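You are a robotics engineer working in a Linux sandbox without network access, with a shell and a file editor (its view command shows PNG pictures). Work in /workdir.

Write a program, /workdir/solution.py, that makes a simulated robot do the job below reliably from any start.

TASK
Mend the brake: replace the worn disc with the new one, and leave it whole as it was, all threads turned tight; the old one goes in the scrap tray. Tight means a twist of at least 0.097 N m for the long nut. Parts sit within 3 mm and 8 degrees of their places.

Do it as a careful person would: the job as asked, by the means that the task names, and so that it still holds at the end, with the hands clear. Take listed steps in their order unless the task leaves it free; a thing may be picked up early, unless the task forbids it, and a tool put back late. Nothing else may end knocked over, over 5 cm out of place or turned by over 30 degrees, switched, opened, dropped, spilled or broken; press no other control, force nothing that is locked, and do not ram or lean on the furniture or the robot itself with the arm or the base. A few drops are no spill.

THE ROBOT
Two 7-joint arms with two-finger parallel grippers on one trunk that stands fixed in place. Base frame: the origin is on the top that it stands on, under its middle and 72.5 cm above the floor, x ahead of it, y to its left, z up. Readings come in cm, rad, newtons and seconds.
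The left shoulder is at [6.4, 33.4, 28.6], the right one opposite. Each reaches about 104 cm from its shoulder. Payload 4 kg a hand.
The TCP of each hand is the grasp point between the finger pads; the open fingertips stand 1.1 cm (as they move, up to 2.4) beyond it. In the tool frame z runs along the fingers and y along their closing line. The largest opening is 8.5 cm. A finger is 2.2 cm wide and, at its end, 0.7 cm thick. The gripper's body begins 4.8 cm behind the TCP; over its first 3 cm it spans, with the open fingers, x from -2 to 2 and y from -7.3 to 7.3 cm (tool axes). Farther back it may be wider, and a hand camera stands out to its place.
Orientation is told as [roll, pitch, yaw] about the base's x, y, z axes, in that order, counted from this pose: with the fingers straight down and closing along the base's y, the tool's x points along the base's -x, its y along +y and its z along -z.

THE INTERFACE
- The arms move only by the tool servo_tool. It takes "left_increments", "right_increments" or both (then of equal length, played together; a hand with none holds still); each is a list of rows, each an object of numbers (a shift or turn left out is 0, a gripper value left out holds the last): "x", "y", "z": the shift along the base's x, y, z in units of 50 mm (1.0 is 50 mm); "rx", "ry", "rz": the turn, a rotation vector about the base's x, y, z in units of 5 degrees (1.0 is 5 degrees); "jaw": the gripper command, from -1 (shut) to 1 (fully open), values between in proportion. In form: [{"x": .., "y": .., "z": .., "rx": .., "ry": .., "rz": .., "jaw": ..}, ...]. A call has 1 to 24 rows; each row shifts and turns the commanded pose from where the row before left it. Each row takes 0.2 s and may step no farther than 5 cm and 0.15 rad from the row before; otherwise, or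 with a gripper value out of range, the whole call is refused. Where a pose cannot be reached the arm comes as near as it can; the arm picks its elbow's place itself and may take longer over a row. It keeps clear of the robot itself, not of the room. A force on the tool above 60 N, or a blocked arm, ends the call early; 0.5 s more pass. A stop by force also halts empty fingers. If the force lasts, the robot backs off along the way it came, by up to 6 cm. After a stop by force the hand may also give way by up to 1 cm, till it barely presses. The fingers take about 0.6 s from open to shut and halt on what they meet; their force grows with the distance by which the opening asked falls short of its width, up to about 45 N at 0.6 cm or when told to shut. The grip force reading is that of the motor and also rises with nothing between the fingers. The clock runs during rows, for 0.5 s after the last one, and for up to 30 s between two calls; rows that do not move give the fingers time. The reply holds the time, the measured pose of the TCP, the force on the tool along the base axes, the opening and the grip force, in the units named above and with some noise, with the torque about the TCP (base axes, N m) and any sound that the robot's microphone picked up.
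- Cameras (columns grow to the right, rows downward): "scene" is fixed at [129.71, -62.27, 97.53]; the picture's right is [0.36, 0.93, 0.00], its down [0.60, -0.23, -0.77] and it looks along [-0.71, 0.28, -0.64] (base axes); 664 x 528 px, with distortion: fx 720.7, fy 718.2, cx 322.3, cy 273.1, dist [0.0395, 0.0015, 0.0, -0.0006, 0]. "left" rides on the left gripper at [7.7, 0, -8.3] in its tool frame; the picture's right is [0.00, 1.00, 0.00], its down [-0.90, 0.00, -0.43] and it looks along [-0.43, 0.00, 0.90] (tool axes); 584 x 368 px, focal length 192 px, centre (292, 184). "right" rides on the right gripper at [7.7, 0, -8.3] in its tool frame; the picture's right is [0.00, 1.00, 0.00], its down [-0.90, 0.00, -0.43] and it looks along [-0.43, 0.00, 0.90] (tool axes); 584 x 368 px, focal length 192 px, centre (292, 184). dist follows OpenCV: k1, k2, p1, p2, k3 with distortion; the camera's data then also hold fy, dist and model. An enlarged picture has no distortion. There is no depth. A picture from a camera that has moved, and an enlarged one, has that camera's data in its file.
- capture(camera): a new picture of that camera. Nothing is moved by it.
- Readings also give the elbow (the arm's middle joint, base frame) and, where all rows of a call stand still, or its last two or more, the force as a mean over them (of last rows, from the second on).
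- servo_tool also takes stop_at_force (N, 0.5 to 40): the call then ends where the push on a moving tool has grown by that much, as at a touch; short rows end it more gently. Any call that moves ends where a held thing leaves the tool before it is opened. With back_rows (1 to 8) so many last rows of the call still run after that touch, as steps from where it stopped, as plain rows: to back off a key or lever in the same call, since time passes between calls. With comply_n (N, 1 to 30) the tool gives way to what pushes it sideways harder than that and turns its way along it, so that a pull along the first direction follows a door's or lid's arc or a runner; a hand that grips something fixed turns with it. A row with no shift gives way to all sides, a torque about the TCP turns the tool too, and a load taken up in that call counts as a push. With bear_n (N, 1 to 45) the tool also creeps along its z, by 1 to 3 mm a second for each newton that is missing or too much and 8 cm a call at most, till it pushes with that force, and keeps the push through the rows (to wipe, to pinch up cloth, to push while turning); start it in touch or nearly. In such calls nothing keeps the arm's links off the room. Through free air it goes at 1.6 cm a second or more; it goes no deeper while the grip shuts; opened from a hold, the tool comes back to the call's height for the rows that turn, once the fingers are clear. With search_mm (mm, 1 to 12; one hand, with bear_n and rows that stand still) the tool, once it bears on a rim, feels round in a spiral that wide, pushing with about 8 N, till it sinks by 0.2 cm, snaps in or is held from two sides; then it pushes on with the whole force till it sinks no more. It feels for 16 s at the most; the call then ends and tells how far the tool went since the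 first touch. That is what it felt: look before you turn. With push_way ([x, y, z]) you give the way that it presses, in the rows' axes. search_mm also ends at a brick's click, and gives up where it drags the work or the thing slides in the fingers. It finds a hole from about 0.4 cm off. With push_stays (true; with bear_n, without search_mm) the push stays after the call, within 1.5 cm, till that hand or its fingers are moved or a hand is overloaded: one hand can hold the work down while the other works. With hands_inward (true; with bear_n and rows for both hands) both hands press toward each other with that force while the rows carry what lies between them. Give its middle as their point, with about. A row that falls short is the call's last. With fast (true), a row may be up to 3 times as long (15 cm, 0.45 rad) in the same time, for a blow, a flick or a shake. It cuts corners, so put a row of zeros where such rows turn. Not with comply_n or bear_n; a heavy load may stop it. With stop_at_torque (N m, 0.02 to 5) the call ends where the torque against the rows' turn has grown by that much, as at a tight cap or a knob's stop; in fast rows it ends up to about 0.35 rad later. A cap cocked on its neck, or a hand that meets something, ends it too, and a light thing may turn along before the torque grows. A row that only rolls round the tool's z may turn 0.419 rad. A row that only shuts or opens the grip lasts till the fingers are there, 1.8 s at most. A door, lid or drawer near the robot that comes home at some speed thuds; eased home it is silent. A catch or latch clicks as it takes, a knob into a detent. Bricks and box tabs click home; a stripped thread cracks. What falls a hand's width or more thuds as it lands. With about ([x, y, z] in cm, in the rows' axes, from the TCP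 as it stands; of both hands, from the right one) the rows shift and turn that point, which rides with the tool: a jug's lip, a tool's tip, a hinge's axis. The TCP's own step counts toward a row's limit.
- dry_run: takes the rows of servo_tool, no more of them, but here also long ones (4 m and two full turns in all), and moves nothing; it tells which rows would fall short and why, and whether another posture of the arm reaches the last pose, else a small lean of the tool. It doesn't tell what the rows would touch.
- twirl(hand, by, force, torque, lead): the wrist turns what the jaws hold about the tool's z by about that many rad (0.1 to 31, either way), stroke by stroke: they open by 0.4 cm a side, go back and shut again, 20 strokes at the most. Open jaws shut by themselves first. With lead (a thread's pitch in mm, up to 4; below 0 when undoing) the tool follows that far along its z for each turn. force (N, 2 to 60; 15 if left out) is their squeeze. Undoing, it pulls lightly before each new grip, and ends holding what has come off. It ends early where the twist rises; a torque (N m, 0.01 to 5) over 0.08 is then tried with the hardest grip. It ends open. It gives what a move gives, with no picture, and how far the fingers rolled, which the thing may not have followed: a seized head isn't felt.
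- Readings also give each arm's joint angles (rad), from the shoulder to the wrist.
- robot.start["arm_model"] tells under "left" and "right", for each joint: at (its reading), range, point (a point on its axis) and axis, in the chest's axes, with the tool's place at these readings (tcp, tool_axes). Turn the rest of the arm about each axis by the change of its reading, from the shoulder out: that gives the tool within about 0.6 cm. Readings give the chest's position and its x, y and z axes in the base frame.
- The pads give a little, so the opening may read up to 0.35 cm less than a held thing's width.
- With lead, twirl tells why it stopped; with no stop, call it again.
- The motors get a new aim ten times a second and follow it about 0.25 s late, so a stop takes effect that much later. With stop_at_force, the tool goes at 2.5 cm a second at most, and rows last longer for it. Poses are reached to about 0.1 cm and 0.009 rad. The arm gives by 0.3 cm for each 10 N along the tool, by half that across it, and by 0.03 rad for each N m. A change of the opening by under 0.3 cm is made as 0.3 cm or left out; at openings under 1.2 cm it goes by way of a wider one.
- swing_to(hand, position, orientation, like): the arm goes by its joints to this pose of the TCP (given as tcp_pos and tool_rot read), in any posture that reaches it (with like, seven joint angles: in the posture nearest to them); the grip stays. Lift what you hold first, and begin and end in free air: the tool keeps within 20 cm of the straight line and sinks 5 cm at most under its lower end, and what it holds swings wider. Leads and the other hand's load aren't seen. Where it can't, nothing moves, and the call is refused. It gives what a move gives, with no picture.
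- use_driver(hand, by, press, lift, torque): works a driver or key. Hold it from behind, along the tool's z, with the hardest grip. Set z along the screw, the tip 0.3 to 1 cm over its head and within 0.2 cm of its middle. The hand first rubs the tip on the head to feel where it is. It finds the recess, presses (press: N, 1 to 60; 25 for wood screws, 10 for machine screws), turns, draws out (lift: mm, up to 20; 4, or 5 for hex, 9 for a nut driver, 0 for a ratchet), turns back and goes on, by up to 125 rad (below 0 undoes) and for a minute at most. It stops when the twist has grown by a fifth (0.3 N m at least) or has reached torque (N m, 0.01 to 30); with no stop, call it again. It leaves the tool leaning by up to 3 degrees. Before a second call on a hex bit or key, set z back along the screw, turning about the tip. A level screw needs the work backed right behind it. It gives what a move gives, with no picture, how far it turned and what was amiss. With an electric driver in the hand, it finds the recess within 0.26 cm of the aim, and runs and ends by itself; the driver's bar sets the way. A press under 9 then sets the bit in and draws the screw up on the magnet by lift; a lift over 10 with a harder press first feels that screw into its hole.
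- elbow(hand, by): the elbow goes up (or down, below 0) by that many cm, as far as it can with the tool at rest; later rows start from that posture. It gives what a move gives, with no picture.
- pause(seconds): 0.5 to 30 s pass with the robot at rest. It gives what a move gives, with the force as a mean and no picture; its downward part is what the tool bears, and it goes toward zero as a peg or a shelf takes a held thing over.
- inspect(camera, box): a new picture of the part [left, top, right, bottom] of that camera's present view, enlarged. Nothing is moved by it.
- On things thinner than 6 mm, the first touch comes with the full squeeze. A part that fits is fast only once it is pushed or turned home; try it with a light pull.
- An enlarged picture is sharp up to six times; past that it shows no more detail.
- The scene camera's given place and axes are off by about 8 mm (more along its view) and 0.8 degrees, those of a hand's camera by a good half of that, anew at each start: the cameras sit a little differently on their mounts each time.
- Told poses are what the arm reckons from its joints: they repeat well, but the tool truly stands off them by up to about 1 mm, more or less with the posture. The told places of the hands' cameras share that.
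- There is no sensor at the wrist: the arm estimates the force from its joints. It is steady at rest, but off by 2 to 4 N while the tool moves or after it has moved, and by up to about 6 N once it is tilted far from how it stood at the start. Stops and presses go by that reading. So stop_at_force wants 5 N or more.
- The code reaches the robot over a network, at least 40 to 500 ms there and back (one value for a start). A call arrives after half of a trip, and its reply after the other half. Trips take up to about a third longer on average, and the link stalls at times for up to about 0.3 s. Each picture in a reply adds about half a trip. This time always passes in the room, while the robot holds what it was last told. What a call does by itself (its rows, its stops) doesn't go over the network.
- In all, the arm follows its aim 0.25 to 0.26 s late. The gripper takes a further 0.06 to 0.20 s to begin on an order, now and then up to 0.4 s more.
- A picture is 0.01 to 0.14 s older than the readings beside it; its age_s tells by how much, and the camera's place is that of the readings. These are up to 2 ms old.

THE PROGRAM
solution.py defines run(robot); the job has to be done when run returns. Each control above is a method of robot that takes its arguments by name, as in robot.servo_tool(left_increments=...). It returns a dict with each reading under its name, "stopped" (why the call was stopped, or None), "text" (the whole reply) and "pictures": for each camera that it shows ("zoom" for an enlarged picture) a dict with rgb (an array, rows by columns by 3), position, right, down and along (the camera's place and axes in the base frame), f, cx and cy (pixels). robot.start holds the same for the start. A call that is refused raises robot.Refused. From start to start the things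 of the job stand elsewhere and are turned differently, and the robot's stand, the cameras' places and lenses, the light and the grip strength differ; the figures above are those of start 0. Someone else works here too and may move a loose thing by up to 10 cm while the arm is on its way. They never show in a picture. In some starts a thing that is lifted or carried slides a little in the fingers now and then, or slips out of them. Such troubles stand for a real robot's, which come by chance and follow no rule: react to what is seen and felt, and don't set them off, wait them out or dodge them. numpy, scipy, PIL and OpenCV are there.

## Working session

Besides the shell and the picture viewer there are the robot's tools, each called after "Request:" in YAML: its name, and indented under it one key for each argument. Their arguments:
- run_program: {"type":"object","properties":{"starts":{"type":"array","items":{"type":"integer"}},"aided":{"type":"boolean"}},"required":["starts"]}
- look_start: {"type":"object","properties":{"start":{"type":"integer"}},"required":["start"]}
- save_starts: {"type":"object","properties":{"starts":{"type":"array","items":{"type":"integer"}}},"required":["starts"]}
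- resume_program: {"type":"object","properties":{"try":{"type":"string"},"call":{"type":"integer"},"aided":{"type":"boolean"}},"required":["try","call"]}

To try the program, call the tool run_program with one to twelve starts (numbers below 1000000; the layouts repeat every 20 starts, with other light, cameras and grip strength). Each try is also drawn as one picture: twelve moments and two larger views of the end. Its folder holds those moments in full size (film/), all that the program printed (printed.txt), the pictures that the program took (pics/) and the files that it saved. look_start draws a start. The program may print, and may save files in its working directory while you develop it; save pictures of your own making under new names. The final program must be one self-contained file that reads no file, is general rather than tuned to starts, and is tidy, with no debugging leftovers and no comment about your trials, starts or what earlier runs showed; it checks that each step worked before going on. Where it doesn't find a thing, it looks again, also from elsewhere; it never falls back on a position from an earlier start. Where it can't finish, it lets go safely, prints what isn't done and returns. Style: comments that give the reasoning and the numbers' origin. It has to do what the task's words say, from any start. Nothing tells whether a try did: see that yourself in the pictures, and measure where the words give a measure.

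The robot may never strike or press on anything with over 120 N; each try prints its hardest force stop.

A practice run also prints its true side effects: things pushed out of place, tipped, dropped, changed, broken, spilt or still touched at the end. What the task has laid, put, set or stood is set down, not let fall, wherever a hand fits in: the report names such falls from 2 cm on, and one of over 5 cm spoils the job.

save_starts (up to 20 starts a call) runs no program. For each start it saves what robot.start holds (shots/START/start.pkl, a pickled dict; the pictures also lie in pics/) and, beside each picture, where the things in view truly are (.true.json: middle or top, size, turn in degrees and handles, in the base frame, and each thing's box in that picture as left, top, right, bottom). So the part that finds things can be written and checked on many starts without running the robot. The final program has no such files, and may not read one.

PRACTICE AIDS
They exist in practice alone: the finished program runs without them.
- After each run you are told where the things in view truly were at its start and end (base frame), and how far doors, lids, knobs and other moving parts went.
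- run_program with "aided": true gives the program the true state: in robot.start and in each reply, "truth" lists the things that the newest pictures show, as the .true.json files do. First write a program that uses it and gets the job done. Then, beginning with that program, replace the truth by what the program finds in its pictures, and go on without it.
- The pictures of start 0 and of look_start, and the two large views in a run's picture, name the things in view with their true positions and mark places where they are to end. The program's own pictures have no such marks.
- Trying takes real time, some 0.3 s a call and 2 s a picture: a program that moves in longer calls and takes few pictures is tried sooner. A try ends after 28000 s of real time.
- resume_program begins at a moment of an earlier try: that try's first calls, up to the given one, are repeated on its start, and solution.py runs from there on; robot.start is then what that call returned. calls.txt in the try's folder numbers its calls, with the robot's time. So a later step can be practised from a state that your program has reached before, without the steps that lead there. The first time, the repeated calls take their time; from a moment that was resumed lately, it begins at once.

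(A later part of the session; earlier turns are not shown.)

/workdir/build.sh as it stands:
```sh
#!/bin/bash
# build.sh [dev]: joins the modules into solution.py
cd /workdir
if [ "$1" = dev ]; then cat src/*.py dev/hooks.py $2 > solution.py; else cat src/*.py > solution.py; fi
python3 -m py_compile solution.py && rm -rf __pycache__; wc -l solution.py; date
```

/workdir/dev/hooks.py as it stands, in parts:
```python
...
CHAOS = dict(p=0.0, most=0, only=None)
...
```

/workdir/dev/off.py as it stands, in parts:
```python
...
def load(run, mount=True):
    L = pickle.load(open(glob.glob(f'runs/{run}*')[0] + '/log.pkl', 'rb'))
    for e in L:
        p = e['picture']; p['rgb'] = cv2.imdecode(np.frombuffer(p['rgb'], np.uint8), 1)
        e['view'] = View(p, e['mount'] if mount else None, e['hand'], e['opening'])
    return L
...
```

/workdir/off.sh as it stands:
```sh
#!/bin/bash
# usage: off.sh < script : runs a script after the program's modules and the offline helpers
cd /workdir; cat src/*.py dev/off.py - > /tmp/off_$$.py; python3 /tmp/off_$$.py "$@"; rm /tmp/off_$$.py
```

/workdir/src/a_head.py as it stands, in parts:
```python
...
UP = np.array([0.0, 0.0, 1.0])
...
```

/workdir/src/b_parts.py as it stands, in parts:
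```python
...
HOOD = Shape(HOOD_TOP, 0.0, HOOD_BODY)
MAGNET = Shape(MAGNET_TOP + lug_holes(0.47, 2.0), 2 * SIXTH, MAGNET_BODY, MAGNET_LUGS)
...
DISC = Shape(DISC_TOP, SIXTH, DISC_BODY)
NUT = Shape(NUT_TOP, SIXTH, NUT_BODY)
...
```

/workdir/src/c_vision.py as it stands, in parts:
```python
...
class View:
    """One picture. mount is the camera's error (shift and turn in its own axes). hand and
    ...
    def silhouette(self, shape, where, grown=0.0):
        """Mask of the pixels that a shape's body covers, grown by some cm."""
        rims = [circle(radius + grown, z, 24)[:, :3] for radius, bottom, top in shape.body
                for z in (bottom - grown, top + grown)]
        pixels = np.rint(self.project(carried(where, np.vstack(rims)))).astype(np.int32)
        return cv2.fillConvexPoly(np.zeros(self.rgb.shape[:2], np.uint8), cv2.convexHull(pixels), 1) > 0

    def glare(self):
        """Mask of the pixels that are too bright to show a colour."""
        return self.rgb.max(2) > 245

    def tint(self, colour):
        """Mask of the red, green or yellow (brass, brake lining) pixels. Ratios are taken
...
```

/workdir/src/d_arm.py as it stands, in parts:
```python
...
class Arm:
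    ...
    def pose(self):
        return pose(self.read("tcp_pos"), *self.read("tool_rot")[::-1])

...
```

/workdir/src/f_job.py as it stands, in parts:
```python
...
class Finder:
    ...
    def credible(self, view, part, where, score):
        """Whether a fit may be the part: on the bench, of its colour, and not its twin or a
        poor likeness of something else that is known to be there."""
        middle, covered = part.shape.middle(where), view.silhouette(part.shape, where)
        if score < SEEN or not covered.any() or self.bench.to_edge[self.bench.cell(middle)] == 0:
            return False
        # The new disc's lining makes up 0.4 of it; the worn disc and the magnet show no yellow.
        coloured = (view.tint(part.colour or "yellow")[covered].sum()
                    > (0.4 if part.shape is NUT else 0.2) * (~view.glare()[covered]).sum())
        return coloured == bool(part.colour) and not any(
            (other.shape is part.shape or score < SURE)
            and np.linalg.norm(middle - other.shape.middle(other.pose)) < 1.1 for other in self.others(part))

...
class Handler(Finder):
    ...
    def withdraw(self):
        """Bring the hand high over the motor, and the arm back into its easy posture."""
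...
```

```bash
cd /workdir && ./off.sh <<'E'
import collections
R=collections.defaultdict(list)
kinds={'long nut':(NUT,'yellow'),'new disc':(DISC,'yellow'),'worn disc':(DISC,'yellow'),'brake magnet':(MAGNET,'yellow'),'brake hood':(HOOD,'green')}
for d in sorted(glob.glob('runs/02[145]_start*')):
    if not glob.glob(d+'/log.pkl'): continue
    L=pickle.load(open(d+'/log.pkl','rb'))
    for k,e in enumerate(L):
        if e['point'] is None or e['where']!='look' or e['opening']<8 or e['holding'] or not e['truth']: continue
        for t in e['truth']:
            if t['name'] in kinds and 'centre' in t and (t['tilt']<3 or t['tilt']>177):
                shape,col=kinds[t['name']]; c=np.array(t['centre'],float)
                if shape is MAGNET: c[:2]=e['point'][:2]
                if np.linalg.norm(c[:2]-e['point'][:2])>2 or c[2]>9: continue
                p=dict(e['picture']); p['rgb']=cv2.imdecode(np.frombuffer(p['rgb'],np.uint8),1); v=View(p,e['mount'],e['hand'],e['opening'])
                where=pose(c-UP*shape.height/2) if t['tilt']<3 else pose(c+UP*shape.height/2,roll=np.pi)
                cov=v.silhouette(shape,where)
                if not cov.any(): continue
                y=v.tint(col)[cov].sum(); 
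                R[t['name'],t['tilt']>90].append((round(y/cov.sum(),2), round(y/max(1,(~v.glare())[cov].sum()),2), d[5:],k))
for k,v in R.items():
    v.sort(key=lambda x:x[1]); print(k,len(v),v[:4],v[-3:])
E
```

```text
('long nut', False) 114 [(np.float64(0.45), np.float64(0.46), '021_start47', 99), (np.float64(0.5), np.float64(0.5), '021_start47', 121), (np.float64(0.5), np.float64(0.51), '025_start111', 30), (np.float64(0.5), np.float64(0.52), '025_start111', 21)] [(np.float64(0.71), np.float64(1.04), '024_start85', 45), (np.float64(0.79), np.float64(1.08), '024_start91', 66), (np.float64(0.9), np.float64(1.11), '024_start82', 27)]
('brake magnet', False) 84 [(np.float64(0.0), np.float64(0.0), '021_start44', 48), (np.float64(0.0), np.float64(0.0), '021_start45', 31), (np.float64(0.0), np.float64(0.0), '021_start45', 32), (np.float64(0.0), np.float64(0.0), '021_start45', 33)] [(np.float64(0.51), np.float64(0.51), '021_start54', 48), (np.float64(0.46), np.float64(0.71), '021_start43', 38), (np.float64(0.48), np.float64(0.82), '021_start43', 39)]
('brake magnet', True) 9 [(np.float64(0.0), np.float64(0.0), '021_start44', 63), (np.float64(0.0), np.float64(0.0), '021_start44', 64), (np.float64(0.0), np.float64(0.0), '021_start44', 65), (np.float64(0.0), np.float64(0.0), '021_start44', 67)] [(np.float64(0.0), np.float64(0.0), '021_start44', 71), (np.float64(0.0), np.float64(0.0), '021_start44', 72), (np.float64(0.0), np.float64(0.0), '021_start44', 73)]
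('worn disc', False) 28 [(np.float64(0.0), np.float64(0.0), '021_start44', 77), (np.float64(0.0), np.float64(0.0), '021_start44', 78), (np.float64(0.0), np.float64(0.0), '021_start44', 85), (np.float64(0.0), np.float64(0.0), '021_start44', 93)] [(np.float64(0.0), np.float64(0.0), '024_start97', 57), (np.float64(0.0), np.float64(0.0), '024_start97', 68), (np.float64(0.0), np.float64(0.0), '024_start97', 69)]
('brake hood', False) 41 [(np.float64(0.87), np.float64(0.88), '024_start97', 25), (np.float64(0.9), np.float64(0.91), '021_start57', 66), (np.float64(0.97), np.float64(0.97), '024_start89', 20), (np.float64(0.97), np.float64(0.97), '024_start91', 61)] [(np.float64(1.0), np.float64(1.0), '021_start45', 9), (np.float64(1.0), np.float64(1.0), '024_start82', 83), (np.float64(1.0), np.float64(1.0), '024_start92', 17)]
('new disc', False) 28 [(np.float64(0.47), np.float64(0.47), '025_start111', 35), (np.float64(0.48), np.float64(0.48), '021_start52', 59), (np.float64(0.48), np.float64(0.48), '025_start111', 23), (np.float64(0.49), np.float64(0.49), '021_start52', 43)] [(np.float64(0.47), np.float64(0.93), '025_start111', 36), (np.float64(0.47), np.float64(0.99), '025_start111', 24), (np.float64(0.54), np.float64(1.03), '024_start80', 68)]
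('new disc', True) 8 [(np.float64(0.36), np.float64(0.36), '021_start54', 47), (np.float64(0.5), np.float64(0.5), '021_start54', 48), (np.float64(0.63), np.float64(0.63), '021_start54', 58), (np.float64(0.65), np.float64(0.65), '021_start54', 49)] [(np.float64(0.65), np.float64(0.65), '021_start54', 52), (np.float64(0.65), np.float64(0.66), '021_start54', 51), (np.float64(0.62), np.float64(0.69), '021_start54', 59)]
('long nut', True) 7 [(np.float64(0.54), np.float64(0.54), '025_start111', 18), (np.float64(0.65), np.float64(0.65), '024_start81', 74), (np.float64(0.65), np.float64(0.7), '025_start111', 33), (np.float64(0.71), np.float64(0.71), '025_start111', 32)] [(np.float64(0.72), np.float64(0.72), '025_start111', 19), (np.float64(0.56), np.float64(0.75), '025_start103', 66), (np.float64(0.79), np.float64(0.91), '025_start103', 67)]
```

```bash
cd /workdir && sed -i 's/> (0.4 if part.shape is NUT else 0.2)/> (0.35 if part.shape is NUT else 0.2)/' src/f_job.py && cat dev/chaos.py dev/chaos_nut.py && cat > dev/chaos_big.py <<'E'
CHAOS.update(p=0.4, most=3, only=('hood', 'disc', 'magnet'))
E
./build.sh dev dev/chaos_big.py
```

```text
CHAOS.update(p=0.35, most=5)
CHAOS.update(p=0.5, most=3, only=["nut"])
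2226 solution.py
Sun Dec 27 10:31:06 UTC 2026
```

Request:
run_program:
  starts: [104,105,110,112,113,116,118,119,120,131,135,137]
  aided: true

```text
start 104: the program ran to its end; ended at 1556 s after 275 calls; force stops 0; side effects: none; picture: runs/029_start104/film.png
truly, at the start (base frame, cm): new disc middle [17.6, -21.5, 1.1], turned 166.0 degrees; brake hood middle [45.0, -18.0, 14.0], turned 0.0 degrees; scrap tray top [78.0, -17.5, 0.4], turned -18.0 degrees; leaflet middle [32.4, 10.2, 13.3], turned 17.0 degrees
truly, at the end (base frame, cm): brake hood middle [45.0, -18.0, 14.0], turned 3.0 degrees; worn disc middle [76.0, -16.8, 1.5], turned -124.0 degrees; scrap tray top [78.1, -17.5, 0.4], turned -18.0 degrees; leaflet middle [32.4, 10.2, 13.3], turned 17.0 degrees
Trying again: the magnet slipped out of the fingers.
Trying again: the worn disc slipped out of the fingers.
Trying again: the worn disc slipped out of the fingers.

start 105: the program ran to its end; ended at 1646 s after 301 calls; force stops 0; side effects: none; picture: runs/029_start105/film.png
truly, at the start (base frame, cm): new disc middle [34.4, -28.5, 1.1], turned 52.0 degrees; brake hood middle [55.0, -18.0, 14.0], turned 0.0 degrees; scrap tray top [88.9, -16.1, 0.4], turned 7.0 degrees; leaflet middle [60.1, 17.5, 13.3], turned 12.0 degrees
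truly, at the end (base frame, cm): new disc middle [55.0, -18.0, 11.6], turned -180.0 degrees; brake hood middle [55.0, -18.0, 14.0], turned 16.0 degrees; worn disc middle [86.7, -16.3, 1.5], turned -24.0 degrees; scrap tray top [88.9, -16.1, 0.4], turned 7.0 degrees; leaflet middle [60.1, 17.5, 13.3], turned 12.0 degrees
Trying again: the magnet slipped out of the fingers.
Trying again: the magnet slipped out of the fingers.
Trying again: the hand can't get there: out of reach.
Trying again: the hood is not where it was.

start 110: the program ran to its end; ended at 2565 s after 281 calls; force stops 0; side effects: bk magnet on the floor; picture: runs/029_start110/film.png
truly, at the start (base frame, cm): new disc middle [35.1, -12.0, 1.1], turned 48.0 degrees; brake hood middle [55.0, -18.0, 14.0], turned 0.0 degrees; scrap tray top [83.8, -12.1, 0.4], turned 1.0 degrees; leaflet middle [36.4, 9.7, 13.3], turned 5.0 degrees
truly, at the end (base frame, cm): new disc middle [55.0, -18.0, 11.6], turned -3.0 degrees; long nut middle [68.8, -10.1, 1.0], turned -150.0 degrees; long nut middle [62.8, -5.1, 1.0], turned -149.0 degrees; long nut middle [71.7, -24.1, 1.0], turned -179.0 degrees; brake hood middle [36.9, -25.0, 4.3], turned -14.0 degrees; worn disc middle [81.5, -12.1, 1.5], turned -10.0 degrees; scrap tray top [83.8, -12.1, 0.4], turned 1.0 degrees; leaflet middle [36.4, 9.7, 13.3], turned 5.0 degrees
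Trying again: the magnet slipped out of the fingers.
Trying again: the magnet slipped out of the fingers.
Stopped: the magnet is not to be seen. Not done: fit the magnet; fit the long nut 1; fit the long nut 2; fit the long nut 3; fit the hood

start 112: the program ran to its end; ended at 1540 s after 238 calls; force stops 0; side effects: none; picture: runs/029_start112/film.png
truly, at the start (base frame, cm): new disc middle [24.1, -27.1, 1.1], turned -45.0 degrees; brake hood middle [45.0, -18.0, 14.0], turned 0.0 degrees; scrap tray top [74.5, -12.0, 0.4], turned -7.0 degrees; leaflet middle [33.7, 13.0, 13.3], turned -16.0 degrees; scrap tray middle [74.5, -12.0, 1.8], turned -7.0 degrees
truly, at the end (base frame, cm): brake hood middle [45.0, -18.0, 14.0], turned 3.0 degrees; worn disc middle [74.6, -12.0, 1.5], turned -7.0 degrees; scrap tray top [74.5, -12.0, 0.4], turned -7.0 degrees; leaflet middle [33.7, 13.0, 13.3], turned -16.0 degrees

start 113: the program ran to its end; ended at 1620 s after 547 calls; force stops 0; side effects: none; picture: runs/029_start113/film.png
truly, at the start (base frame, cm): new disc middle [30.6, -28.1, 1.1], turned -124.0 degrees; brake hood middle [55.0, -18.0, 14.0], turned 0.0 degrees; scrap tray top [79.1, -23.8, 0.4], turned 7.0 degrees; leaflet middle [47.9, 15.8, 13.3], turned -16.0 degrees
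truly, at the end (base frame, cm): new disc middle [55.0, -18.0, 11.6], turned -60.0 degrees; brake magnet middle [77.9, -5.8, 2.0], turned 150.0 degrees; long nut middle [47.7, -5.0, 1.0], turned 168.0 degrees; long nut middle [68.1, -8.2, 1.0], turned -149.0 degrees; long nut middle [37.0, -3.3, 1.0], turned -90.0 degrees; brake hood middle [38.7, -16.2, 4.3], turned 18.0 degrees; worn disc middle [78.9, -23.3, 1.5], turned -140.0 degrees; scrap tray top [79.2, -24.3, 0.4], turned 9.0 degrees; leaflet middle [48.1, 16.5, 13.3], turned -16.0 degrees; scrap tray middle [79.2, -24.3, 1.8], turned 9.0 degrees
Trying again: the hood slipped out of the fingers.
Trying again: the worn disc slipped out of the fingers.
Trying again: the magnet slipped out of the fingers.
Stopped: the magnet can't be brought to its place. Not done: fit the magnet; fit the long nut 1; fit the long nut 2; fit the long nut 3; fit the hood

start 116: the program ran to its end; ended at 2772 s after 379 calls; force stops 0; side effects: none; picture: runs/029_start116/film.png
truly, at the start (base frame, cm): new disc middle [37.9, -24.7, 1.1], turned 171.0 degrees; brake hood middle [55.0, -18.0, 14.0], turned 0.0 degrees; scrap tray top [77.0, -20.9, 0.4], turned 9.0 degrees; leaflet middle [55.0, 10.0, 13.3], turned 19.0 degrees
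truly, at the end (base frame, cm): new disc middle [37.9, -24.6, 1.1], turned 172.0 degrees; brake magnet middle [23.0, -7.3, 2.0], turned 45.0 degrees; long nut middle [66.8, -5.1, 1.0], turned -179.0 degrees; long nut middle [67.9, -10.1, 1.0], turned -119.0 degrees; long nut middle [33.9, -12.1, 1.0], turned -60.0 degrees; brake hood middle [37.9, -23.1, 4.3], turned 27.0 degrees; worn disc middle [77.1, -20.8, 1.5], turned -20.0 degrees; scrap tray top [77.0, -20.9, 0.4], turned 9.0 degrees; leaflet middle [55.0, 10.0, 13.3], turned 19.0 degrees; scrap tray middle [77.0, -20.9, 1.8], turned 9.0 degrees
Trying again: the hood slipped out of the fingers.
Trying again: the hood slipped out of the fingers.
Stopped: the new disc is not to be seen. Not done: fit the new disc; fit the magnet; fit the long nut 1; fit the long nut 2; fit the long nut 3; fit the hood

start 118: the program ran to its end; ended at 3627 s after 593 calls; force stops 0; side effects: bk worn on the floor; bk hood on the floor; bk worn was dropped, not set down; bk hood was dropped, not set down; picture: runs/029_start118/film.png
truly, at the start (base frame, cm): new disc middle [34.7, -20.5, 1.1], turned 36.0 degrees; brake hood middle [55.0, -18.0, 14.0], turned 0.0 degrees; scrap tray top [84.7, -15.6, 0.4], turned 36.0 degrees; leaflet middle [48.2, 7.3, 13.3], turned 8.0 degrees
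truly, at the end (base frame, cm): 
Trying again: the hood slipped out of the fingers.
Trying again: the magnet slipped out of the fingers.
Trying again: the worn disc slipped out of the fingers.
Trying again: the worn disc is not where it was.
Stopped: the worn disc is not to be seen. Not done: put the worn disc in the scrap tray; fit the new disc; fit the magnet; fit the long nut 1; fit the long nut 2; fit the long nut 3; fit the hood

start 119: the program ran to its end; ended at 1822 s after 362 calls; force stops 0; side effects: none; picture: runs/029_start119/film.png
truly, at the start (base frame, cm): new disc middle [22.9, -21.8, 1.1], turned 56.0 degrees; brake hood middle [45.0, -18.0, 14.0], turned 0.0 degrees; scrap tray top [77.0, -11.6, 0.4], turned -6.0 degrees; leaflet middle [35.3, 7.6, 13.3], turned 19.0 degrees
truly, at the end (base frame, cm): new disc middle [45.0, -18.0, 11.6], turned 63.0 degrees; brake hood middle [45.0, -18.0, 14.1], turned 4.0 degrees; worn disc middle [77.1, -11.7, 1.5], turned -21.0 degrees; scrap tray top [77.0, -11.6, 0.4], turned -6.0 degrees; leaflet middle [34.2, 9.8, 13.3], turned 16.0 degrees
Trying again: the magnet slipped out of the fingers.
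Trying again: the new disc slipped out of the fingers.
Trying again: the new disc is not where it was.
Trying again: the new disc is not where it was.
Trying again: the new disc slipped out of the fingers.

start 120: the program ran to its end; ended at 1777 s after 347 calls; force stops 0; side effects: none; picture: runs/029_start120/film.png
truly, at the start (base frame, cm): new disc middle [20.6, -31.5, 1.1], turned -94.0 degrees; brake hood middle [35.0, -18.0, 14.0], turned 0.0 degrees; scrap tray top [65.0, -18.7, 0.4], turned -8.0 degrees; leaflet middle [38.6, 8.5, 13.3], turned 10.0 degrees
truly, at the end (base frame, cm): new disc middle [35.0, -18.0, 11.6], turned -120.0 degrees; brake hood middle [35.0, -18.0, 14.0], turned -4.0 degrees; worn disc middle [65.1, -18.7, 1.5], turned -23.0 degrees; scrap tray top [65.0, -18.7, 0.4], turned -8.0 degrees; leaflet middle [37.6, 10.0, 13.3], turned 14.0 degrees
Trying again: the hood slipped out of the fingers.
Trying again: the magnet slipped out of the fingers.
Trying again: the new disc slipped out of the fingers.
Trying again: the hand can't get there: out of reach.
Trying again: the hand can't get there: out of reach.
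Trying again: the hand can't get there: out of reach.
Trying again: the hand can't get there: out of reach.
Trying again: the hand can't get there: out of reach.
Trying again: the hand can't get there: out of reach.
Trying again: the hand can't get there: out of reach.
Trying again: the hand can't get there: out of reach.
Trying again: the hand can't get there: out of reach.
Trying again: the hand can't get there: out of reach.

start 131: the program ran to its end; ended at 1464 s after 226 calls; force stops 0; side effects: none; picture: runs/029_start131/film.png
truly, at the start (base frame, cm): new disc middle [23.2, -34.0, 1.1], turned -131.0 degrees; brake hood middle [13.0, -15.0, 14.0], turned 90.0 degrees; scrap tray top [16.6, 12.6, 0.4], turned 96.0 degrees
truly, at the end (base frame, cm): new disc middle [13.0, -15.0, 11.6], turned -152.0 degrees; brake hood middle [13.0, -15.0, 14.0], turned 91.0 degrees; worn disc middle [16.6, 12.6, 1.5], turned 67.0 degrees; scrap tray top [16.6, 12.6, 0.4], turned 96.0 degrees

start 135: the program ran to its end; ended at 1948 s after 298 calls; force stops 0; side effects: none; picture: runs/029_start135/film.png
truly, at the start (base frame, cm): new disc middle [25.9, -40.4, 1.1], turned -98.0 degrees; brake hood middle [18.0, -15.0, 14.0], turned 90.0 degrees; scrap tray top [19.3, 16.4, 0.4], turned 113.0 degrees
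truly, at the end (base frame, cm): new disc middle [18.0, -15.0, 11.6], turned -148.0 degrees; brake magnet middle [18.5, -14.2, 13.3], turned -31.0 degrees; long nut middle [13.0, -15.0, 14.3], turned -67.0 degrees; long nut middle [20.5, -19.3, 14.3], turned -107.0 degrees; long nut middle [20.5, -10.7, 14.3], turned -111.0 degrees; brake hood middle [18.0, -15.0, 14.0], turned 90.0 degrees; worn disc middle [19.3, 16.4, 1.5], turned 127.0 degrees; scrap tray top [19.3, 16.4, 0.4], turned 113.0 degrees; leaflet middle [-14.0, -27.9, 13.3], turned 99.0 degrees
Trying again: the magnet slipped out of the fingers.

start 137: the program ran to its end; ended at 2058 s after 254 calls; force stops 0; side effects: none; picture: runs/029_start137/film.png
truly, at the start (base frame, cm): new disc middle [27.0, -11.0, 1.1], turned 166.0 degrees; brake hood middle [18.0, 5.0, 14.0], turned 90.0 degrees; scrap tray top [22.0, 24.3, 0.4], turned 91.0 degrees; scrap tray middle [22.0, 24.3, 1.8], turned 91.0 degrees
truly, at the end (base frame, cm): new disc middle [18.0, 5.0, 11.6], turned -150.0 degrees; brake magnet middle [17.8, -10.4, 3.6], turned -93.0 degrees; long nut middle [29.8, 10.0, 1.0], turned -90.0 degrees; long nut middle [32.8, 1.0, 1.0], turned -149.0 degrees; long nut middle [29.8, -4.0, 1.0], turned -180.0 degrees; brake hood middle [10.5, -17.4, 4.3], turned 83.0 degrees; worn disc middle [22.0, 24.4, 1.5], turned 106.0 degrees; scrap tray top [22.0, 24.3, 0.4], turned 91.0 degrees; scrap tray middle [22.0, 24.3, 1.8], turned 91.0 degrees
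Trying again: the magnet slipped out of the fingers.
Trying again: the magnet slipped out of the fingers.
Trying again: the magnet slipped out of the fingers.
Stopped: the magnet is not to be seen. Not done: fit the magnet; fit the long nut 1; fit the long nut 2; fit the long nut 3; fit the hood
```

```bash
cd /workdir && cat > dev/brief.sh <<'E'
#!/bin/bash
# brief.sh run [from to]: the log without servo lines
grep -n -v "^  #\|^     locate\|best_goal\|^   look [0-9]* look $\|withdraw()" runs/$1/log.txt | awk -F: -v a=${2:-0} -v b=${3:-99999} '$1>=a && $1<=b' | cut -c1-${W:-210}
E
chmod +x dev/brief.sh; dev/brief.sh 029_start116 0 260 | grep -v "check_grasp long"
```

```text
1:STEP 0 find the motor
5:   look 0 sight_hood [('new', (37.9, -24.7, 1.1), 171.0, 0), ('hood', (55.0, -18.0, 14.0), 0.0, 0), ('tray', (77.0, -20.9, 1.8), 9.0, 0)]
8:   look 1 visit 
10:   look 2 sight_hood 
13:   look 3 sight_hood 
16:   look 4 sight_hood 
19:   look 5 visit 
21:     spot [37.7,-24.59,0.0]@[-20.0,0.0,0.0]
22:     spot [76.53,-20.51,0.0]@[9.0,0.0,0.0]
23: visit() -> True 
24:STEP 1 take off the hood
25: best_hold(hood) -> ([54.87,-17.99,9.7]@[0.0,0.0,0.0],.,[0.0,0.0,9.4]@[-165.0,0.0,0.0]) 
32: pick(hood) -> True 
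34:   look 7 check_grasp [('hood', (55.0, -17.9, 20.3), 0.0, 0)]
35: check_grasp hood 0.90/0.90 fit [0.02,-0.11,-9.41]@[165.3,-0.1,0.4] was [0.04,-0.0,-9.42]@[165.3,-0.1,0.4] 
37:CHAOS hood [30.74,-14.13,5.7]@[15.3,0.0,-0.0]
39: TROUBLE in set_down the hood slipped out of the fingers
40: TROUBLE in park the hood slipped out of the fingers
41: TROUBLE in take_off the hood slipped out of the fingers
42:STATE recover 22
46:   look 8 look [('new', (37.9, -24.8, 1.1), 172.0, 0), ('magnet', (55.0, -17.0, 13.3), 0.0, 0), ('nut', (50.7, -20.5, 14.4), 0.0, 0), ('hood', (35.5, -22.4, 4.7), 20.0, 4), ('disc', (55.0, -18.0, 11.6), 0.0,
55: take_bearings(hood) -> None [35.57,-22.62,0.48]@[-94.5,-2.6,3.0]
56: identify(hood) -> True [ 35.3 -23.1   4.3] [35.57,-22.62,0.48]@[-94.5,-2.6,3.0] mounted False
57: hunt(hood) -> None [35.57,-22.62,0.48]@[-94.5,-2.6,3.0]
61: identify(new disc) -> False [ 40.1 -26.7   1. ] None mounted False
63: identify(new disc) -> False [ 33.2 -22.3   1. ] None mounted False
66: identify(new disc) -> False [ 54.2 -19.3   1. ] None mounted False
68:   look 15 look [('nut', (55.0, -13.0, 14.4), 0.0, 0), ('nut', (59.3, -20.5, 14.4), 0.0, 0)]
70: identify(new disc) -> False [ 33.2 -28.3   1. ] None mounted False
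72: identify(new disc) -> False [ 54.7 -18.1  14. ] None mounted False
74: identify(new disc) -> False [ 58.2 -22.6   1. ] None mounted False
76: identify(new disc) -> False [ 61.7 -19.3   1. ] None mounted False
78: identify(new disc) -> False [ 65.  -10.3   1. ] None mounted False
80: identify(new disc) -> False [ 71.9 -22.4   1. ] None mounted False
84: identify(new disc) -> False [ 39.6 -27.    1. ] None mounted False
86: identify(new disc) -> False [ 54.7 -18.1  14. ] None mounted False
88: identify(new disc) -> False [ 52.7 -12.6   1. ] None mounted False
90: identify(new disc) -> False [ 60.2 -12.6   1. ] None mounted False
92: identify(new disc) -> False [ 61.7 -11.1   1. ] None mounted False
94: identify(new disc) -> False [63.1 -2.1  1. ] None mounted False
96: identify(new disc) -> False [-61.5 -17.    1. ] None mounted False
100: identify(new disc) -> False [ 40.  -26.4   1. ] None mounted False
102: identify(new disc) -> False [ 31.7 -21.6   1. ] None mounted False
104: identify(new disc) -> False [ 28.7 -20.1   1. ] None mounted False
106: identify(new disc) -> False [ 54.7 -18.1  14. ] None mounted False
110: identify(new disc) -> False [ 40.4 -25.9   1. ] None mounted False
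112: identify(new disc) -> False [ 31.7 -25.3   1.1] None mounted False
114: identify(new disc) -> False [ 29.5 -25.3   1. ] None mounted False
116: identify(new disc) -> False [ 50.5 -23.8   1. ] None mounted False
118: identify(new disc) -> False [ 54.7 -18.1  14. ] None mounted False
122: identify(new disc) -> False [ 36.2 -23.1   1. ] None mounted False
124: identify(new disc) -> False [ 37.7 -21.6   1. ] None mounted False
126: identify(new disc) -> False [ 40.  -20.8   1. ] None mounted False
128: identify(new disc) -> False [ 54.7 -18.1  14. ] None mounted False
130: identify(new disc) -> False [ 59.6 -23.    1. ] None mounted False
133: identify(new disc) -> False [ 61.  -12.6   1. ] None mounted False
135: identify(new disc) -> False [ 66.4 -10.7   1. ] None mounted False
140: identify(new disc) -> False [ 39.7 -27.    1. ] None mounted False
142: identify(new disc) -> False [ 54.7 -18.1  14. ] None mounted False
144: identify(new disc) -> False [43.6 -5.7  1. ] None mounted False
146: identify(new disc) -> False [ 55.7 -12.6   1. ] None mounted False
148: identify(new disc) -> False [50.5 -1.3  1. ] None mounted False
150: identify(new disc) -> False [58.2 -6.   1. ] None mounted False
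152: identify(new disc) -> False [50.9  6.4  1. ] None mounted False
156: identify(new disc) -> False [ 39.9 -26.2   1. ] None mounted False
158: identify(new disc) -> False [ 31.  -22.3   1. ] None mounted False
160: identify(new disc) -> False [ 48.2 -14.8   1. ] None mounted False
162: identify(new disc) -> False [ 54.7 -18.1  14. ] None mounted False
180: take_bearings(new disc) -> None None
181: identify(new disc) -> False [103.3  33.8   1. ] None mounted False
201: take_bearings(new disc) -> None None
202: identify(new disc) -> False [102.7  40.2   1. ] None mounted False
204: identify(new disc) -> False [-69.2  -4.2   1. ] None mounted False
208: identify(new disc) -> False [ 39.7 -26.9   1. ] None mounted False
210: identify(new disc) -> False [ 54.7 -18.1  14. ] None mounted False
212: identify(new disc) -> False [ 54.2 -11.1   1. ] None mounted False
214: identify(new disc) -> False [ 61.  -12.6   1. ] None mounted False
216: identify(new disc) -> False [ 70.3 -14.8   1. ] None mounted False
218: identify(new disc) -> False [-61.9 -17.8   1. ] None mounted False
219: TROUBLE in hunt the new disc is not to be seen
220: best_hold(hood) -> ([35.57,-22.62,0.48]@[-94.5,-2.6,3.0],.,[0.03,0.05,9.49]@[-120.0,-5.0,0.0]) 
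227: pick(hood) -> True 
229:   look 81 check_grasp [('hood', (35.6, -22.4, 6.2), 20.0, 4)]
230: check_grasp hood 0.89/0.91 fit [-0.71,0.05,-9.6]@[120.1,-2.4,4.0] was [-0.72,-0.0,-9.55]@[120.1,-2.3,4.1] 
232:CHAOS hood [36.12,-20.98,5.66]@[-71.9,-1.6,1.8]
234: TROUBLE in set_down the hood slipped out of the fingers
235: TROUBLE in park the hood slipped out of the fingers
236: TROUBLE in shift the hood slipped out of the fingers
237: TROUBLE in recover the hood slipped out of the fingers
238:STATE recover 131
242:   look 82 look [('new', (37.9, -24.6, 1.1), 172.0, 0), ('hood', (37.9, -23.1, 4.3), 27.0, 0)]
245: identify(hood) -> True [ 37.4 -23.3   4.3] [37.75,-23.06,0.0]@[0.0,0.0,0.0] mounted False
246: hunt(hood) -> None [37.75,-23.06,0.0]@[0.0,0.0,0.0]
250: identify(new disc) -> False [ 36.2 -22.3   1. ] None mounted False
252: identify(new disc) -> False [ 34.7 -27.6   1. ] None mounted False
254: identify(new disc) -> False [ 54.7 -18.1  14. ] None mounted False
258: identify(new disc) -> False [ 40.7 -19.3   1. ] None mounted False
```

```bash
cd /workdir && grep -n "CHAOS\|STEP\|TROUBLE" runs/029_start120/log.txt | cut -c1-150 | head -60; n=$(grep -n "CHAOS new" runs/029_start120/log.txt | cut -d: -f1); sed -n "$n,+75p" runs/029_start120/log.txt | cut -c1-250
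```

```text
1:STEP 0 find the motor
24:STEP 1 take off the hood
38:CHAOS hood [69.99,-3.57,7.31]@[-0.2,0.0,-0.0]
40: TROUBLE in set_down the hood slipped out of the fingers
41: TROUBLE in park the hood slipped out of the fingers
42: TROUBLE in take_off the hood slipped out of the fingers
60:STEP 2 take off the long nut 1
96:STEP 3 take off the long nut 2
126:STEP 4 take off the long nut 3
156:STEP 5 take off the magnet
169:CHAOS magnet [44.94,-25.61,18.16]@[-0.0,0.0,0.0]
171: TROUBLE in set_down the magnet slipped out of the fingers
172: TROUBLE in park the magnet slipped out of the fingers
173: TROUBLE in take_off the magnet slipped out of the fingers
213:STEP 6 put the worn disc in the scrap tray
247:STEP 7 fit the new disc
262:CHAOS new disc [20.77,-28.64,8.07]@[21.7,0.0,0.1]
264: TROUBLE in put_on the new disc slipped out of the fingers
303:STEP 8 fit the magnet
329:STEP 9 fit the long nut 1
419:STEP 10 fit the long nut 2
450:STEP 11 fit the long nut 3
481:STEP 12 fit the hood
500: TROUBLE in put_on the hand can't get there: out of reach
508: TROUBLE in set_down the hand can't get there: out of reach
509: TROUBLE in park the hand can't get there: out of reach
510: TROUBLE in recover the hand can't get there: out of reach
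518: TROUBLE in set_down the hand can't get there: out of reach
519: TROUBLE in park the hand can't get there: out of reach
520: TROUBLE in recover the hand can't get there: out of reach
528: TROUBLE in set_down the hand can't get there: out of reach
529: TROUBLE in park the hand can't get there: out of reach
530: TROUBLE in recover the hand can't get there: out of reach
538: TROUBLE in set_down the hand can't get there: out of reach
539: TROUBLE in park the hand can't get there: out of reach
540: TROUBLE in recover the hand can't get there: out of reach
548: TROUBLE in set_down the hand can't get there: out of reach
549: TROUBLE in park the hand can't get there: out of reach
550: TROUBLE in recover the hand can't get there: out of reach
558: TROUBLE in set_down the hand can't get there: out of reach
559: TROUBLE in park the hand can't get there: out of reach
560: TROUBLE in recover the hand can't get there: out of reach
568: TROUBLE in set_down the hand can't get there: out of reach
569: TROUBLE in park the hand can't get there: out of reach
570: TROUBLE in recover the hand can't get there: out of reach
578: TROUBLE in set_down the hand can't get there: out of reach
579: TROUBLE in park the hand can't get there: out of reach
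580: TROUBLE in recover the hand can't get there: out of reach
588: TROUBLE in set_down the hand can't get there: out of reach
589: TROUBLE in park the hand can't get there: out of reach
590: TROUBLE in recover the hand can't get there: out of reach
CHAOS new disc [20.77,-28.64,8.07]@[21.7,0.0,0.1]
  #141 867s _chaos_travel<bring<put_on n9  p[21.32,-28.68,11.58] r[0.005,-0.524,2.999] F[0.4,-1.0,-0.7] o0.0 q[-0.3,0.5,-0.5,2.3,0.1,0.9,-0.4]  
 TROUBLE in put_on the new disc slipped out of the fingers
STATE recover 141
  #142 871s travel<_chaos_travel<withdraw n16  p[34.86,-18.33,37.95] r[-0.004,-0.005,-2.67] F[-0.1,-2.5,-0.9] o0.0 q[-0.2,0.1,-0.7,1.6,0.0,1.5,-0.0]  
 withdraw() -> None 
  #143 874s travel<_chaos_travel<viewpoints n8  p[34.8,-24.42,27.98] r[-0.006,-0.002,-2.848] F[-0.2,-1.8,-0.4] o8.52 q[-0.3,0.0,-0.6,1.9,0.0,1.2,-0.0]  
   look 44 look [('new', (20.8, -31.3, 1.1), -92.0, 0)]
   look 45 look 
     locate_ credible [20.77,-31.36,0.0]@[27.1,0.0,0.0] 0.89 True
 identify(new disc) -> True [ 21.2 -31.2   1. ] [20.77,-31.36,0.0]@[27.1,0.0,0.0] mounted False
 hunt(new disc) -> None [20.77,-31.36,0.0]@[27.1,0.0,0.0]
 recover() -> None 
 take_off(new disc) -> None 
 best_hold(new disc) -> ([20.77,-31.36,0.0]@[27.1,0.0,0.0],.,[0.42,-0.24,3.54]@[150.0,-25.0,0.0]) 
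  #146 883s travel<_chaos_travel<approach n13  p[23.39,-31.52,8.03] r[-0.007,-0.436,3.091] F[1.8,-1.2,-0.6] o5.04 q[-0.3,0.5,-0.5,2.3,0.2,0.8,-0.4]  
   look 46 look 
     locate ([20.78,-31.33,0.0]@[27.7,0.0,0.0],0.94)
  #148 886s go<approach<pick n1  p[22.62,-31.38,6.21] r[0.002,-0.438,3.098] F[1.1,-0.8,-1.3] o5.04 q[-0.3,0.6,-0.5,2.3,0.3,0.7,-0.4]  
  #149 887s go<approach<pick n1  p[22.46,-31.47,6.23] r[-0.009,-0.435,3.11] F[1.5,-0.5,-1.1] o5.04 q[-0.3,0.6,-0.5,2.3,0.3,0.7,-0.4]  
  #150 890s lower<approach<pick n9 {'stop_at_force': 6.0} p[21.29,-31.45,3.5] r[-0.009,-0.435,3.11] F[1.5,-0.6,-0.5] o5.04 q[-0.3,0.7,-0.4,2.4,0.3,0.6,-0.4]  
  #151 892s jaw<pick<take n1  p[21.3,-31.45,3.51] r[-0.009,-0.433,3.11] F[1.2,-1.0,-0.4] o3.4 q[-0.3,0.7,-0.4,2.4,0.3,0.6,-0.4]  
 pick(new disc) -> True 
  #152 894s rise<lift<take n5  p[21.25,-31.41,5.0] r[-0.009,-0.433,3.11] F[0.3,-1.4,-2.6] o3.4 q[-0.3,0.6,-0.4,2.4,0.3,0.6,-0.4]  
   look 47 check_grasp [('new', (20.8, -31.4, 2.5), -92.0, 0)]
 check_grasp new disc 0.96/1.00 fit [-0.98,0.11,-3.48]@[-148.0,-21.0,-13.4] was [-1.0,0.0,-3.41]@[-147.8,-21.1,-13.3] 
 best_goal() -> [34.96,-18.11,10.5]@[0.1,0.0,-0.0] 
  #154 898s travel<_chaos_travel<bring n16  p[35.43,-18.4,21.21] r[-0.017,-0.433,2.637] F[0.2,-1.0,-0.8] o3.4 q[-0.2,0.4,-0.5,1.8,-0.1,1.2,-0.8]  
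   look 48 check_grasp [('new', (35.0, -18.1, 18.8), -119.0, 0)]
 check_grasp new disc 0.96/0.96 fit [-1.0,0.11,-3.43]@[-147.8,-21.1,-13.4] was [-1.0,0.0,-3.41]@[-147.8,-21.1,-13.3] 
 best_goal() -> [34.96,-18.11,10.5]@[0.1,0.0,-0.0] 
  #156 900s go<seat<put_on n1  p[35.48,-18.4,19.0] r[-0.017,-0.433,2.637] F[-0.1,-2.4,-2.1] o3.4 q[-0.2,0.5,-0.5,1.8,-0.1,1.2,-0.8]  
  #157 901s go<seat<put_on n1  p[35.33,-18.44,19.16] r[-0.007,-0.429,2.625] F[0.7,-1.9,-1.1] o3.4 q[-0.2,0.5,-0.5,1.8,-0.1,1.2,-0.8]  
  #158 902s go<seat<put_on n1  p[35.41,-18.35,19.14] r[-0.009,-0.429,2.625] F[1.4,-1.7,-1.9] o3.4 q[-0.2,0.5,-0.5,1.8,-0.1,1.2,-0.8]  
  #159 907s lower<seat<put_on n21 {'stop_at_force': 6.0} p[35.45,-18.31,14.01] r[-0.009,-0.431,2.625] F[0.6,-1.4,0.7] o3.4 q[-0.2,0.6,-0.5,1.9,-0.1,1.0,-0.8] stopped in row 21 (right hand): the force on the tool changed by as much as was asked; the c
  #160 909s lower<seat<put_on n2 {'stop_at_force': 6.0} p[35.45,-18.33,14.01] r[-0.009,-0.431,2.625] F[1.3,-1.8,0.2] o3.4 q[-0.2,0.6,-0.5,1.9,-0.1,1.0,-0.8] stopped in row 2 (right hand): the force on the tool changed by as much as was asked; the com
  #161 910s jaw<let_go<put_on n1  p[35.45,-18.33,14.0] r[-0.009,-0.431,2.625] F[0.9,-1.5,0.0] o5.0 q[-0.2,0.6,-0.5,1.9,-0.1,1.0,-0.8]  
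  #162 912s go<let_go<put_on n6  p[37.24,-19.47,18.58] r[-0.009,-0.431,2.625] F[-0.9,-1.4,-1.3] o5.0 q[-0.2,0.5,-0.5,1.8,-0.1,1.2,-0.8]  
   look 49 look [('new', (35.0, -18.0, 11.6), -120.0, 0)]
     locate ([34.98,-18.14,10.5]@[0.7,0.0,0.0],0.86)
 put_on(new disc) -> None 
STEP 8 fit the magnet
 take_off(magnet) -> None 
 best_hold(magnet) -> ([48.58,-29.18,0.02]@[-5.5,-0.0,-0.3],.,[0.0,0.0,4.97]@[180.0,0.0,0.0]) 
  #164 916s travel<_chaos_travel<approach n12  p[48.54,-29.17,9.96] r[0.007,-0.007,3.049] F[1.0,-0.9,-1.5] o5.6 q[-0.2,0.6,-0.4,1.8,0.3,0.8,-0.5]  
   look 50 look 
     locate ([48.59,-29.17,0.02]@[-5.3,-0.0,-0.3],0.92)
  #166 919s go<approach<pick n1  p[48.52,-29.13,8.06] r[0.007,-0.007,3.049] F[1.3,-1.9,-0.8] o5.6 q[-0.2,0.6,-0.4,1.9,0.4,0.7,-0.5]  
  #167 922s lower<approach<pick n9 {'stop_at_force': 6.0} p[48.57,-29.15,5.03] r[0.007,-0.007,3.049] F[1.6,-1.7,-1.5] o5.6 q[-0.2,0.7,-0.4,1.9,0.4,0.6,-0.6]  
  #168 924s jaw<pick<take n1  p[48.59,-29.2,5.08] r[0.004,-0.005,3.049] F[2.3,-1.1,-0.6] o3.96 q[-0.2,0.7,-0.4,1.9,0.4,0.6,-0.5]  
 pick(magnet) -> True 
  #169 926s rise<lift<take n5  p[48.52,-29.17,6.55] r[0.005,-0.005,3.049] F[0.5,-0.5,-7.1] o3.96 q[-0.2,0.7,-0.4,1.9,0.4,0.7,-0.5]  
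   look 51 check_grasp [('magnet', (47.7, -29.6, 3.4), 115.0, 0)]
 check_grasp magnet 0.87/0.93 fit [-0.09,0.06,-5.13]@[-179.5,-1.0,0.2] was [-0.02,-0.0,-5.06]@[180.0,-0.3,-0.1] 
 best_goal() -> [35.0,-18.08,11.35]@[-0.0,0.0,0.0] 
  #171 931s travel<_chaos_travel<bring n18  p[34.99,-18.11,23.12] r[0.0,-0.01,3.14] F[1.4,-2.9,-7.0] o3.96 q[-0.1,0.2,-0.6,2.0,0.1,1.0,-0.6]  
   look 52 check_grasp [('magnet', (34.1, -18.6, 20.0), 120.0, 0)]
 check_grasp magnet 0.87/0.92 fit [-0.09,0.05,-5.1]@[-179.4,-1.1,0.2] was [-0.02,0.0,-5.06]@[180.0,-0.3,-0.1] 
 best_goal() -> [35.0,-18.08,11.35]@[-0.0,0.0,0.0] 
  #173 932s go<seat<put_on n1  p[34.94,-18.09,20.67] r[0.0,-0.01,3.14] F[0.8,-1.5,-7.2] o3.96 q[-0.1,0.2,-0.6,2.0,0.2,1.0,-0.6]  
  #174 937s lower<seat<put_on n18 {'stop_at_force': 6.0} p[34.95,-18.05,16.41] r[0.0,-0.01,3.14] F[-0.5,-1.7,-6.5] o3.96 q[-0.0,0.3,-0.6,2.1,0.2,0.8,-0.7] stopped in row 18 (right hand): the force on the tool changed by as much as was asked; the comm
  #175 938s lower<seat<put_on n2 {'stop_at_force': 6.0} p[34.97,-18.04,16.41] r[0.0,-0.01,3.14] F[0.5,-1.5,-7.3] o3.96 q[-0.0,0.3,-0.6,2.1,0.2,0.8,-0.7] stopped in row 2 (right hand): the force on the tool changed by as much as was asked; the command
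  #176 940s jaw<let_go<put_on n1  p[34.99,-18.03,16.41] r[0.0,-0.009,-3.135] F[1.5,-1.9,-1.1] o5.6 q[-0.0,0.3,-0.6,2.1,0.2,0.8,-0.7]  
  #177 942s go<let_go<put_on n6  p[34.99,-18.09,21.47] r[0.0,-0.009,-3.135] F[0.1,-1.7,-1.6] o5.6 q[-0.0,0.2,-0.6,2.0,0.1,1.0,-0.6]  
   look 53 look [('magnet', (34.1, -18.5, 13.3), 121.0, 0)]
     locate ([34.99,-18.13,11.35]@[0.6,0.0,0.0],0.79)
 put_on(magnet) -> None 
STEP 9 fit the long nut 1
STATE step 178
 take_off(long nut 1) -> None 
 best_hold(long nut 1) -> None 
 pick(long nut 1) -> False 
 best_hold(long nut 1) -> None 
 pick(long nut 1) -> False 
 best_hold(long nut 1) -> ([42.53,-0.33,0.65]@[-33.1,1.5,89.7],.,[0.32,2.13,1.0]@[160.0,0.0,90.0]) 
  #179 948s travel<_chaos_travel<approach n20  p[43.84,-2.43,7.42] r[0.009,-0.374,2.557] F[1.5,-1.3,-0.1] o3.12 q[0.2,0.9,-0.4,1.5,0.0,1.0,-1.1]  
```

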